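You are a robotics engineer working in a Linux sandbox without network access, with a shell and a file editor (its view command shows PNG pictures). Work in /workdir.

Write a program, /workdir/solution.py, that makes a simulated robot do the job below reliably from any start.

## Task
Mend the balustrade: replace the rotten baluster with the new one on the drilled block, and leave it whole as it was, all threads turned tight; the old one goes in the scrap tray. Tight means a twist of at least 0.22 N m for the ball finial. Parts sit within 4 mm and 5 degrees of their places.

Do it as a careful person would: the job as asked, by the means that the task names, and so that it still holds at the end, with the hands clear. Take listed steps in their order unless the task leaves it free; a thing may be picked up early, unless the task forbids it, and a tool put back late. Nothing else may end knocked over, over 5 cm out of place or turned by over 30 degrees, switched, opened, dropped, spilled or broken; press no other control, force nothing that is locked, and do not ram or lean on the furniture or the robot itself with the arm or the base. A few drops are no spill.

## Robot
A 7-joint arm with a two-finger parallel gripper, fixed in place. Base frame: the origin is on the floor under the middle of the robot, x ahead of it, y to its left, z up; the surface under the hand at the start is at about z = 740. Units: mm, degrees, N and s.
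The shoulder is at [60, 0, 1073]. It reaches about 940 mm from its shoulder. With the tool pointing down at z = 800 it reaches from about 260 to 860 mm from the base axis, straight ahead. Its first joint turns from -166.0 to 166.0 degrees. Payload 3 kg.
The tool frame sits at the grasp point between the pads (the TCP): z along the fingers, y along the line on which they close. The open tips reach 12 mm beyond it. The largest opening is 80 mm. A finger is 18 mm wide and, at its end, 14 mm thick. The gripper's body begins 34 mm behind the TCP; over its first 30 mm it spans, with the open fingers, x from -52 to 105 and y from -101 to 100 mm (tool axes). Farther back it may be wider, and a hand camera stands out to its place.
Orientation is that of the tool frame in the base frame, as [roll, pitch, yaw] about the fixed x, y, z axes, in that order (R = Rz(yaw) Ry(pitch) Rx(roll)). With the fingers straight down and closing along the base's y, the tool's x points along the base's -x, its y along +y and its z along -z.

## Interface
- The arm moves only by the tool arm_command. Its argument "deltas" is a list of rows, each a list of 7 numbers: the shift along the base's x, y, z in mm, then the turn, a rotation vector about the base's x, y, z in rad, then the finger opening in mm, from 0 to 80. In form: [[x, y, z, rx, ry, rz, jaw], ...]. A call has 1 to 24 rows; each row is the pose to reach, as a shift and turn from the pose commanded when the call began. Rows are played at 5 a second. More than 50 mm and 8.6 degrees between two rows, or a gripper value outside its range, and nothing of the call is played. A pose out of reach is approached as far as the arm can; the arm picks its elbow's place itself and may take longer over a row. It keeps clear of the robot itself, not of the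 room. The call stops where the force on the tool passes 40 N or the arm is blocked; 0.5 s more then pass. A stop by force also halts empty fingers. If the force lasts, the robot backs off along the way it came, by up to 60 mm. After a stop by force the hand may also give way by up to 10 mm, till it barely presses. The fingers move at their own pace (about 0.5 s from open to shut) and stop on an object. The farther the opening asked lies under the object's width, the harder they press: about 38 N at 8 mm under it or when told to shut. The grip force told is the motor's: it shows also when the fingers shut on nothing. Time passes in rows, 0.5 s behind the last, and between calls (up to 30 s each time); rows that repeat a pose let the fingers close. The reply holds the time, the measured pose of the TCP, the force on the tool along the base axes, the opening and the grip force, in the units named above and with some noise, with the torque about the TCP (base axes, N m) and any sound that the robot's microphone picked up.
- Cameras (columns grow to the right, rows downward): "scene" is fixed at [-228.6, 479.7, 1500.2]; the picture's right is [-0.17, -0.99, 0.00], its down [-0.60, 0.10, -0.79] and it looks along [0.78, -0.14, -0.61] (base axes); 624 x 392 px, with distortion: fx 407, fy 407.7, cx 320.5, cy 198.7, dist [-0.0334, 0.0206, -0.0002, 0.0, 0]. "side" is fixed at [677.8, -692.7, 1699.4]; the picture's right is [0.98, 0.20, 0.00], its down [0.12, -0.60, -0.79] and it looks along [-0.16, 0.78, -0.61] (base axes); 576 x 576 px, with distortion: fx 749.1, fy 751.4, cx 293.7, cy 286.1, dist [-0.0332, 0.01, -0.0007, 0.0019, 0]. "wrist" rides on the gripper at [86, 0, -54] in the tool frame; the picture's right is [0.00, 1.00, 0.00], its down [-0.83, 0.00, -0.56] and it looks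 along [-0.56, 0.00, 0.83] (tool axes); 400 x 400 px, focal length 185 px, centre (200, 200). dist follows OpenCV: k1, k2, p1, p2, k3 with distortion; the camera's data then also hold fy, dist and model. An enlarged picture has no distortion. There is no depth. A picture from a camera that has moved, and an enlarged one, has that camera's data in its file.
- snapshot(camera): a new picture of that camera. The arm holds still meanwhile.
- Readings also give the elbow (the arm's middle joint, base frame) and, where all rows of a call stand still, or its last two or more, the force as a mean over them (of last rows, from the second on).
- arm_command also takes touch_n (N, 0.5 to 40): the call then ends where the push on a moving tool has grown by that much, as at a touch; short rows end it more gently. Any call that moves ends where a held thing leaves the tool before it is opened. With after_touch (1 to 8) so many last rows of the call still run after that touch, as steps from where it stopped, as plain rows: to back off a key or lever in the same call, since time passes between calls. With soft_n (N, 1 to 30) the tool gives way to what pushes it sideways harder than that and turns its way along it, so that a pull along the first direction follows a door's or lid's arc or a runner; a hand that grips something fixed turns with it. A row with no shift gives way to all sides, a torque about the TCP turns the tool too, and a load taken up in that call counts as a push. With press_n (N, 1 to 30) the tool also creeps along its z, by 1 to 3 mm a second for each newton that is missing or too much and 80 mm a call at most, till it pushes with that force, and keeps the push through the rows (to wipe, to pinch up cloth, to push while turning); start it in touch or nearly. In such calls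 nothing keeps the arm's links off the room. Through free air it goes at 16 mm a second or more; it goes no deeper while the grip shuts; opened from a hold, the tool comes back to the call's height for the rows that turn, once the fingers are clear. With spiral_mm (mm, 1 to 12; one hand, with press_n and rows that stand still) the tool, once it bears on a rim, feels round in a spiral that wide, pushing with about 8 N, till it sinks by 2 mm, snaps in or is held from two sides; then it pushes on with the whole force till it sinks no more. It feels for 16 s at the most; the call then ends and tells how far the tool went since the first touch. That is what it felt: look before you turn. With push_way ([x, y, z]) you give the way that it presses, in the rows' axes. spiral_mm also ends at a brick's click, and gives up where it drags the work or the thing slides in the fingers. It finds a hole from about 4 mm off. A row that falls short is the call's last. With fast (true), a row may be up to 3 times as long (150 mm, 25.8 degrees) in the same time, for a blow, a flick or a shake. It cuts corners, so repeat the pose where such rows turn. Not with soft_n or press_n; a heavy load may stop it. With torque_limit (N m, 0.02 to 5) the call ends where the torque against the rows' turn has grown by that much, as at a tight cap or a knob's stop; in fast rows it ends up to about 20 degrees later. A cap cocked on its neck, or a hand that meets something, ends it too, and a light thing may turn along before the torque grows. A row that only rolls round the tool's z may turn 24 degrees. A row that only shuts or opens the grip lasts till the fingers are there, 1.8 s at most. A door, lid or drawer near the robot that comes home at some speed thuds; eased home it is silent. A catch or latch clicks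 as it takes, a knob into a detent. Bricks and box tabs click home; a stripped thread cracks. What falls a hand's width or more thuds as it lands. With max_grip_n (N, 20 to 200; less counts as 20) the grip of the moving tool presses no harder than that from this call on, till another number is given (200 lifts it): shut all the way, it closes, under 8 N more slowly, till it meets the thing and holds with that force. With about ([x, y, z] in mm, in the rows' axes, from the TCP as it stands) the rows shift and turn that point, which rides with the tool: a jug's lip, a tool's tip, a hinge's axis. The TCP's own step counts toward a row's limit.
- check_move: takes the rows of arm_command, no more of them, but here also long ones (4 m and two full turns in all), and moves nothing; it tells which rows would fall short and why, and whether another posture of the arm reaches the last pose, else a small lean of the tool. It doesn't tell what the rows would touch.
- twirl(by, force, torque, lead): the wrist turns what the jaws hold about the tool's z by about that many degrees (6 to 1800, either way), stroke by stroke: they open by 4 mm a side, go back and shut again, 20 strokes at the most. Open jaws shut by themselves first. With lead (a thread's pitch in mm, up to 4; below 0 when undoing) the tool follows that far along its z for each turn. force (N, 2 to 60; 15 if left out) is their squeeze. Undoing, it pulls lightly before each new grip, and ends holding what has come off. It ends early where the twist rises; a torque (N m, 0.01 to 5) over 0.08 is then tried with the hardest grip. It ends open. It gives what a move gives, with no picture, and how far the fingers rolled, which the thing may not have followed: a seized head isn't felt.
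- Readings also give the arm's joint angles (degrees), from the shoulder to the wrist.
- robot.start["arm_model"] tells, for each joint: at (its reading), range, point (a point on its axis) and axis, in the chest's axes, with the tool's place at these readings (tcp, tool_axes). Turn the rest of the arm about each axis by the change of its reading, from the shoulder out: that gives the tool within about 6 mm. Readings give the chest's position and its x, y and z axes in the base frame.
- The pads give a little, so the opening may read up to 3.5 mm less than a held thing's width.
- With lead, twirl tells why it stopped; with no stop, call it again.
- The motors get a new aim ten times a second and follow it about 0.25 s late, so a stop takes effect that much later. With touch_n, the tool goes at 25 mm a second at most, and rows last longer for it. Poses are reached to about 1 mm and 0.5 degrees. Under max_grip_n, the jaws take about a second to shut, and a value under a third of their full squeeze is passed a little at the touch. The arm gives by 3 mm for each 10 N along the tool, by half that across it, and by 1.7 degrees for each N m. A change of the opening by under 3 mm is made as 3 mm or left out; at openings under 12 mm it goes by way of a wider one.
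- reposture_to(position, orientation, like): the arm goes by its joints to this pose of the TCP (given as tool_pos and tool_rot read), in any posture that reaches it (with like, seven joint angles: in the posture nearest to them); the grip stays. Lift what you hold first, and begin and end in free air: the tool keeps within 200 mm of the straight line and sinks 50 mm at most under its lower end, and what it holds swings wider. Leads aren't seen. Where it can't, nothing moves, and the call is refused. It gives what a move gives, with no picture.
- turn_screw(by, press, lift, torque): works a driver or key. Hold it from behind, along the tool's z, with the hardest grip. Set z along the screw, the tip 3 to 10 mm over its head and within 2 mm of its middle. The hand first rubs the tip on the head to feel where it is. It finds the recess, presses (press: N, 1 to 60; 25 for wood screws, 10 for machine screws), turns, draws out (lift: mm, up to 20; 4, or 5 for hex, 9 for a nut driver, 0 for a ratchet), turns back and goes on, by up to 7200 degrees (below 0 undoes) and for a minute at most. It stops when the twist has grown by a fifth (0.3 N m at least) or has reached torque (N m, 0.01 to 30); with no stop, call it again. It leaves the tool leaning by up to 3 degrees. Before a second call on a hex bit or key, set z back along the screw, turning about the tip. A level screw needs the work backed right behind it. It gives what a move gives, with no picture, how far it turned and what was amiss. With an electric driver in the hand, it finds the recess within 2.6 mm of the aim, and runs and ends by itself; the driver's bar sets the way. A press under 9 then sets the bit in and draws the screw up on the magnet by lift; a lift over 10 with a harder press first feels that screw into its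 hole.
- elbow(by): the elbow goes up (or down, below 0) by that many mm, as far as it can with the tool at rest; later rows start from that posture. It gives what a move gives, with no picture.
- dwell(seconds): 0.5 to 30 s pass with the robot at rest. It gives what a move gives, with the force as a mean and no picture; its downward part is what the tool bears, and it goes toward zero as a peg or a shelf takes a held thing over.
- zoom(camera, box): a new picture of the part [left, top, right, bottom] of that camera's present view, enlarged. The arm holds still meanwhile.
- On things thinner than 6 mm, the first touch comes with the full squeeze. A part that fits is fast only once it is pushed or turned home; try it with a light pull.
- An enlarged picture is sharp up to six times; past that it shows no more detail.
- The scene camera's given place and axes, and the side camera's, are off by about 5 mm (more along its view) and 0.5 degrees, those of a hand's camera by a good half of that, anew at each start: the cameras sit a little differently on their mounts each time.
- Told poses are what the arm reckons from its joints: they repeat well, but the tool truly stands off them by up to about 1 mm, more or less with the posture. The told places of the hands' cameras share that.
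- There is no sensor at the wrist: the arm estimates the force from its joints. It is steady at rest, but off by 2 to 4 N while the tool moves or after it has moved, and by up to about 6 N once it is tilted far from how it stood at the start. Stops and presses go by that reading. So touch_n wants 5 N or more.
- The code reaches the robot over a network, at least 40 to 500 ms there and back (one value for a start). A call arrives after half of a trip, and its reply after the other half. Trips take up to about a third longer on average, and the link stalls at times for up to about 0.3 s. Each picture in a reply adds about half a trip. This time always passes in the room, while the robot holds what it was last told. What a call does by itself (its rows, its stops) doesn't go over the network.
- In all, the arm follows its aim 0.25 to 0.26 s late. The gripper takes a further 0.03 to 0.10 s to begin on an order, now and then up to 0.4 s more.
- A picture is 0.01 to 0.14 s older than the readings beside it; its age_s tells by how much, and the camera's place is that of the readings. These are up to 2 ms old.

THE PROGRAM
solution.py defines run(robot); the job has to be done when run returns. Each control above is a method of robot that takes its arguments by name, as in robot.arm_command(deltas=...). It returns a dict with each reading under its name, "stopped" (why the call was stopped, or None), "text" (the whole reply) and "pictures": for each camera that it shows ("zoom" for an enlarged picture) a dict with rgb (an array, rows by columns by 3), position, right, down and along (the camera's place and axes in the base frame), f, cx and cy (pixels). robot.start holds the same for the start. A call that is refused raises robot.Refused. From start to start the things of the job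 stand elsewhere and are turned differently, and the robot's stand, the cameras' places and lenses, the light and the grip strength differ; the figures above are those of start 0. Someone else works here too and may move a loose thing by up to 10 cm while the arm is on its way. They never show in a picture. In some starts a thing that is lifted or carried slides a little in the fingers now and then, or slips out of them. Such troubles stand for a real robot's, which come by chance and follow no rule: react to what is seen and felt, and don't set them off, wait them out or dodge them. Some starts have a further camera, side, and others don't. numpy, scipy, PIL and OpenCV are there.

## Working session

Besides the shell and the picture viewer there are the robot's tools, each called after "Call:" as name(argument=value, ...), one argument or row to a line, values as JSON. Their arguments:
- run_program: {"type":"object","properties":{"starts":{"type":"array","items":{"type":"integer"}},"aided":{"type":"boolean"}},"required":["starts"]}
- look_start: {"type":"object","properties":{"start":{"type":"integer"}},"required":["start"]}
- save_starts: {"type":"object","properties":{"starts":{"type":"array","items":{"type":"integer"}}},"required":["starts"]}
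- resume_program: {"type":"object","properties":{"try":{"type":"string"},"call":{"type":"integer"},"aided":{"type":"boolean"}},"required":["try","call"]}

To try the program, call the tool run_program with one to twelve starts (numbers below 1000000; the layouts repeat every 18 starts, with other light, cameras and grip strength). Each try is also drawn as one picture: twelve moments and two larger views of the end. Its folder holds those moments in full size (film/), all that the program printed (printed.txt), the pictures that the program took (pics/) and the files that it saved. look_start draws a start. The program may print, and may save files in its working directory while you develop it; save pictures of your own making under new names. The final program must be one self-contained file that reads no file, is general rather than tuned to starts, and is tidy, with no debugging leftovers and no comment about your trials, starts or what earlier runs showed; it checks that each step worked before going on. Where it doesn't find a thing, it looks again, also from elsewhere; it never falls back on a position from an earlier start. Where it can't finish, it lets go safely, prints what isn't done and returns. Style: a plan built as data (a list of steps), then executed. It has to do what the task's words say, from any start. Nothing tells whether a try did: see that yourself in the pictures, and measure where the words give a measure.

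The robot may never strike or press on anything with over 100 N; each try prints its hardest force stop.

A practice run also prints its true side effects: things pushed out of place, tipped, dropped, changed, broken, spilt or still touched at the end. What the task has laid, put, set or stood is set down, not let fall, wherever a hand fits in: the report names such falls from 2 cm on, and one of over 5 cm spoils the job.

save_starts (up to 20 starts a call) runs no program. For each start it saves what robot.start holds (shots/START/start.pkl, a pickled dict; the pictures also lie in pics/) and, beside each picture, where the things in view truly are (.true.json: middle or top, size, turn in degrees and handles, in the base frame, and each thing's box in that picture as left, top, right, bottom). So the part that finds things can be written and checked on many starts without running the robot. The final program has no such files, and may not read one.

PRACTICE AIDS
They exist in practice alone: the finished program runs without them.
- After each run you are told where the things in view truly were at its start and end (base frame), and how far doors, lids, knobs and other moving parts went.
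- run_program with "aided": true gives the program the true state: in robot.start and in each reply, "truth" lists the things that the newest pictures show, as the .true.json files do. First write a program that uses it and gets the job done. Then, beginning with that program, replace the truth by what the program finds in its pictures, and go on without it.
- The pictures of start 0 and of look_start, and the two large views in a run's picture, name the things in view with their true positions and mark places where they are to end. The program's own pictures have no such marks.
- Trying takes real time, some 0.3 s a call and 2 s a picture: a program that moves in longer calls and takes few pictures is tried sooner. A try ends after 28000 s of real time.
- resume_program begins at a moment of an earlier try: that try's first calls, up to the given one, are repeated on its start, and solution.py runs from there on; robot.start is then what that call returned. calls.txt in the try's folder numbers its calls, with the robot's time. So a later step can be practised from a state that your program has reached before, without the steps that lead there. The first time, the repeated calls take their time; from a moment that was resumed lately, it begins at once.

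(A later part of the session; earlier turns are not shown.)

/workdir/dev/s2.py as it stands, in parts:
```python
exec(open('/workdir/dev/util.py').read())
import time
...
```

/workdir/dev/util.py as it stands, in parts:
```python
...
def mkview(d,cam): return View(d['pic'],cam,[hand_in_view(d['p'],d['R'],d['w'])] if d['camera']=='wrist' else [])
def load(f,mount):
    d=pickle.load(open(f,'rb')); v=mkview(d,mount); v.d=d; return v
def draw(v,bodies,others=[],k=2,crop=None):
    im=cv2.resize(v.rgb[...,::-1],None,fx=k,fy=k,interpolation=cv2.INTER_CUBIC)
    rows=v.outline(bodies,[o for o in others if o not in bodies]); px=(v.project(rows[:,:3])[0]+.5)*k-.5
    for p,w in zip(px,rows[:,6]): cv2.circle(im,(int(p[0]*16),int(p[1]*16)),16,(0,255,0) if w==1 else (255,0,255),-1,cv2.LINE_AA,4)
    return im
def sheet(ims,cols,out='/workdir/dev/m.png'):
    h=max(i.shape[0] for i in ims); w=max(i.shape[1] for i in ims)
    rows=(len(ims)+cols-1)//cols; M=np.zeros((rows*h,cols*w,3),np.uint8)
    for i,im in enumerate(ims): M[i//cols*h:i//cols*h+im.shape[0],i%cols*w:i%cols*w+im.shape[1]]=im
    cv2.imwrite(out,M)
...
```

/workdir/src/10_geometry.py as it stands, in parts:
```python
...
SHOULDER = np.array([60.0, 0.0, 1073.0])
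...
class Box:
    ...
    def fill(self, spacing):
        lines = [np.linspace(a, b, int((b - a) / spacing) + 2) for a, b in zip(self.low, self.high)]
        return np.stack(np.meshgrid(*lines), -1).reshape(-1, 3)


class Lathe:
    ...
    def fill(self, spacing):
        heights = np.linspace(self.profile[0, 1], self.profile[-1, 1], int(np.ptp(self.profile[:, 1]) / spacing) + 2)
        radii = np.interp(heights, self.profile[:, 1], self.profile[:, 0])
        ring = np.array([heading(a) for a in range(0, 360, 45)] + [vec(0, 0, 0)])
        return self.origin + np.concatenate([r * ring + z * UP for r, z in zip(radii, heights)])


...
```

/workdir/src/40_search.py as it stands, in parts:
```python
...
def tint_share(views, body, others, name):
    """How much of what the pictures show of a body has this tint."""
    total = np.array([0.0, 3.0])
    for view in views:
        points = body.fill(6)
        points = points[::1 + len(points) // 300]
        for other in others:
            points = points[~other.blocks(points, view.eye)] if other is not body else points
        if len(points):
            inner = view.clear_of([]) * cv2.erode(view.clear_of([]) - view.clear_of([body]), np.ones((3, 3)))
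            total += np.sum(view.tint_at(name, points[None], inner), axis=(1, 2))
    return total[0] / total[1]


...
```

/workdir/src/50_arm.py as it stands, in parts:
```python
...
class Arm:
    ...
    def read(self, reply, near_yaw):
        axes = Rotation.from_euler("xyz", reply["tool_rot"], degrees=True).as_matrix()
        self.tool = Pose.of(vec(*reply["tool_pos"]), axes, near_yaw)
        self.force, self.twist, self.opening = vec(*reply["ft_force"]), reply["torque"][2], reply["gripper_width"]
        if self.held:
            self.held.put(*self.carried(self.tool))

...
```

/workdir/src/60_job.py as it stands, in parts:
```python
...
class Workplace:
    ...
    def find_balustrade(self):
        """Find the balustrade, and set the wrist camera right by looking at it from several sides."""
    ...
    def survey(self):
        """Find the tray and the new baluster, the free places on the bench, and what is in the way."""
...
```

Call:
run_program(
  starts=[0,13],
)

```text
start 0: the program ran to its end; ended at 38 s after 16 calls; force stops 0; side effects: none; picture: runs/013_start0/film.png
truly, at the start (base frame, mm): balustrade sill middle [675.0, 327.0, 846.0], turned -48.0 degrees; baluster middle [621.0, 387.0, 841.0], turned -48.0 degrees; baluster middle [727.0, 102.0, 829.0], turned -20.0 degrees; baluster middle [694.0, 307.0, 841.0], turned -48.0 degrees; baluster middle [730.0, 267.0, 841.0], turned -48.0 degrees; drilled rail middle [675.0, 327.0, 913.0], turned -48.0 degrees; handrail middle [675.0, 327.0, 931.0], turned -48.0 degrees; ball finial middle [585.0, 427.0, 965.0], turned -48.0 degrees; ball finial middle [766.0, 227.0, 965.0], turned -48.0 degrees; rotten baluster middle [657.0, 347.0, 841.0], turned -48.0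 degrees; scrap tray top [324.0, 536.0, 744.0], turned -45.0 degrees
truly, at the end (base frame, mm): balustrade sill middle [675.0, 327.0, 846.0], turned -48.0 degrees; baluster middle [621.0, 387.0, 841.0], turned -48.0 degrees; baluster middle [727.0, 102.0, 829.0], turned -20.0 degrees; baluster middle [694.0, 307.0, 841.0], turned -48.0 degrees; baluster middle [730.0, 267.0, 841.0], turned -48.0 degrees; drilled rail middle [675.0, 327.0, 913.0], turned -48.0 degrees; handrail middle [675.0, 327.0, 931.0], turned -48.0 degrees; ball finial middle [585.0, 427.0, 965.0], turned -48.0 degrees; ball finial middle [766.0, 227.0, 965.0], turned -48.0 degrees; rotten baluster middle [657.0, 347.0, 841.0], turned -48.0 degrees; scrap tray top [324.0, 536.0, 744.0], turned -45.0 degrees
[675.86352814 326.1262074  740.02243268] 132.3481573732371 [323.16493762 533.26347914 740.02243268] [727.92487374 101.66186114 740.02243268] [ 0.75523285 -1.0627191  -0.29792017] [-0.01326765 -0.06803446 -0.01522943]

start 13: the program ran to its end; ended at 31 s after 16 calls; force stops 0; side effects: none; picture: runs/013_start13/film.png
truly, at the start (base frame, mm): balustrade sill middle [814.0, 149.0, 846.0], turned -118.0 degrees; baluster middle [852.0, 221.0, 841.0], turned -118.0 degrees; baluster middle [596.0, 176.0, 829.0], turned -55.0 degrees; baluster middle [801.0, 126.0, 841.0], turned -118.0 degrees; baluster middle [775.0, 78.0, 841.0], turned -118.0 degrees; drilled rail middle [814.0, 149.0, 913.0], turned -118.0 degrees; handrail middle [814.0, 149.0, 931.0], turned -118.0 degrees; ball finial middle [877.0, 268.0, 965.0], turned -118.0 degrees; ball finial middle [750.0, 30.0, 965.0], turned -118.0 degrees; rotten baluster middle [826.0, 173.0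, 841.0], turned -118.0 degrees; scrap tray top [450.0, 303.0, 744.0], turned 127.0 degrees
truly, at the end (base frame, mm): balustrade sill middle [814.0, 149.0, 846.0], turned -118.0 degrees; baluster middle [852.0, 221.0, 841.0], turned -118.0 degrees; baluster middle [596.0, 176.0, 829.0], turned -55.0 degrees; baluster middle [801.0, 126.0, 841.0], turned -118.0 degrees; baluster middle [775.0, 78.0, 841.0], turned -118.0 degrees; drilled rail middle [814.0, 149.0, 913.0], turned -118.0 degrees; handrail middle [814.0, 149.0, 931.0], turned -118.0 degrees; ball finial middle [877.0, 268.0, 965.0], turned -118.0 degrees; ball finial middle [750.0, 30.0, 965.0], turned -118.0 degrees; rotten baluster middle [826.0, 173.0, 841.0], turned -118.0 degrees; scrap tray top [450.0, 303.0, 744.0], turned 127.0 degrees
[812.75686376 151.23364069 740.68043962] 61.96027454156114 [446.68794304 302.67636356 740.68043962] [594.81633301 176.91069052 740.68043962] [-0.4163346  -0.63142129  2.76332964] [-0.00657359  0.08110661  0.05803393]
```

```bash
cd /workdir; cat > dev/replay.py <<'E'
exec(open('/workdir/dev/util.py').read())
class Replay:
    """feeds recorded pictures; moves are ideal"""
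    def __init__(s,run):
        s.rec=pickle.load(open(run+'/rec.pkl','rb')); n=int(run.split('start')[-1]); s.start=pickle.load(open(f'/workdir/shots/{n%18}/start.pkl','rb'))
        k=0; s.start['pictures']={}
        while s.rec[k]['camera'] not in s.start['pictures']: s.start['pictures'][s.rec[k]['camera']]=s.rec[k]['pic']; k+=1
        s.k=k
def replayed(run,cls):
    r=Replay(run); W=cls(r)
    def snap(name):
        d=r.rec[r.k]; r.k+=1; return mkview(d,W.eyes.cameras[d['camera']])
    W.eyes.snapshot=snap; W.travel=lambda g:None
    W.find_balustrade(); W.survey(); del W.travel
    return W
def mapimg(W,extra=[],k=4):
    B=W.bench; im=cv2.applyColorMap((B.height/270*255).astype('u1'),cv2.COLORMAP_HOT); im[B.room>0]=(60,110,40)
    im=cv2.resize(im[::-1,::-1],None,fx=k,fy=k,interpolation=0).copy()
    px=lambda p:(int((B.grid[-1,-1,1]+5-p[1])/10*k),int((B.grid[-1,-1,0]+5-p[0])/10*k))
    for b in W.things+extra:
        for p in b.fill(8): cv2.circle(im,px(p),1,(255,200,0) if b not in extra else (255,0,255),-1)
    for r in (400,780): cv2.circle(im,px(SHOULDER),int(r/10*k),(150,150,150),1)
    return im[:int(135*k)]
E
cat > dev/r1.py <<'E'
exec(open('/workdir/dev/replay.py').read())
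ims=[]
for run in sys.argv[1:]:
    W=replayed(run,Workplace); ims+=[mapimg(W)]; print(len(W.bench.points))
    vs=[cv2.resize(draw(v,W.things,k=1),(270,270),interpolation=cv2.INTER_AREA) for v in W.views]; vs+=[0*vs[0]]*(8-len(vs))
    ims[-1]=np.hstack([ims[-1],np.vstack([np.hstack(vs[:4]),np.hstack(vs[4:8])])])
sheet(ims,1)
E
python3 dev/r1.py runs/013_start0 runs/013_start13
```

```text
18994
21467
```

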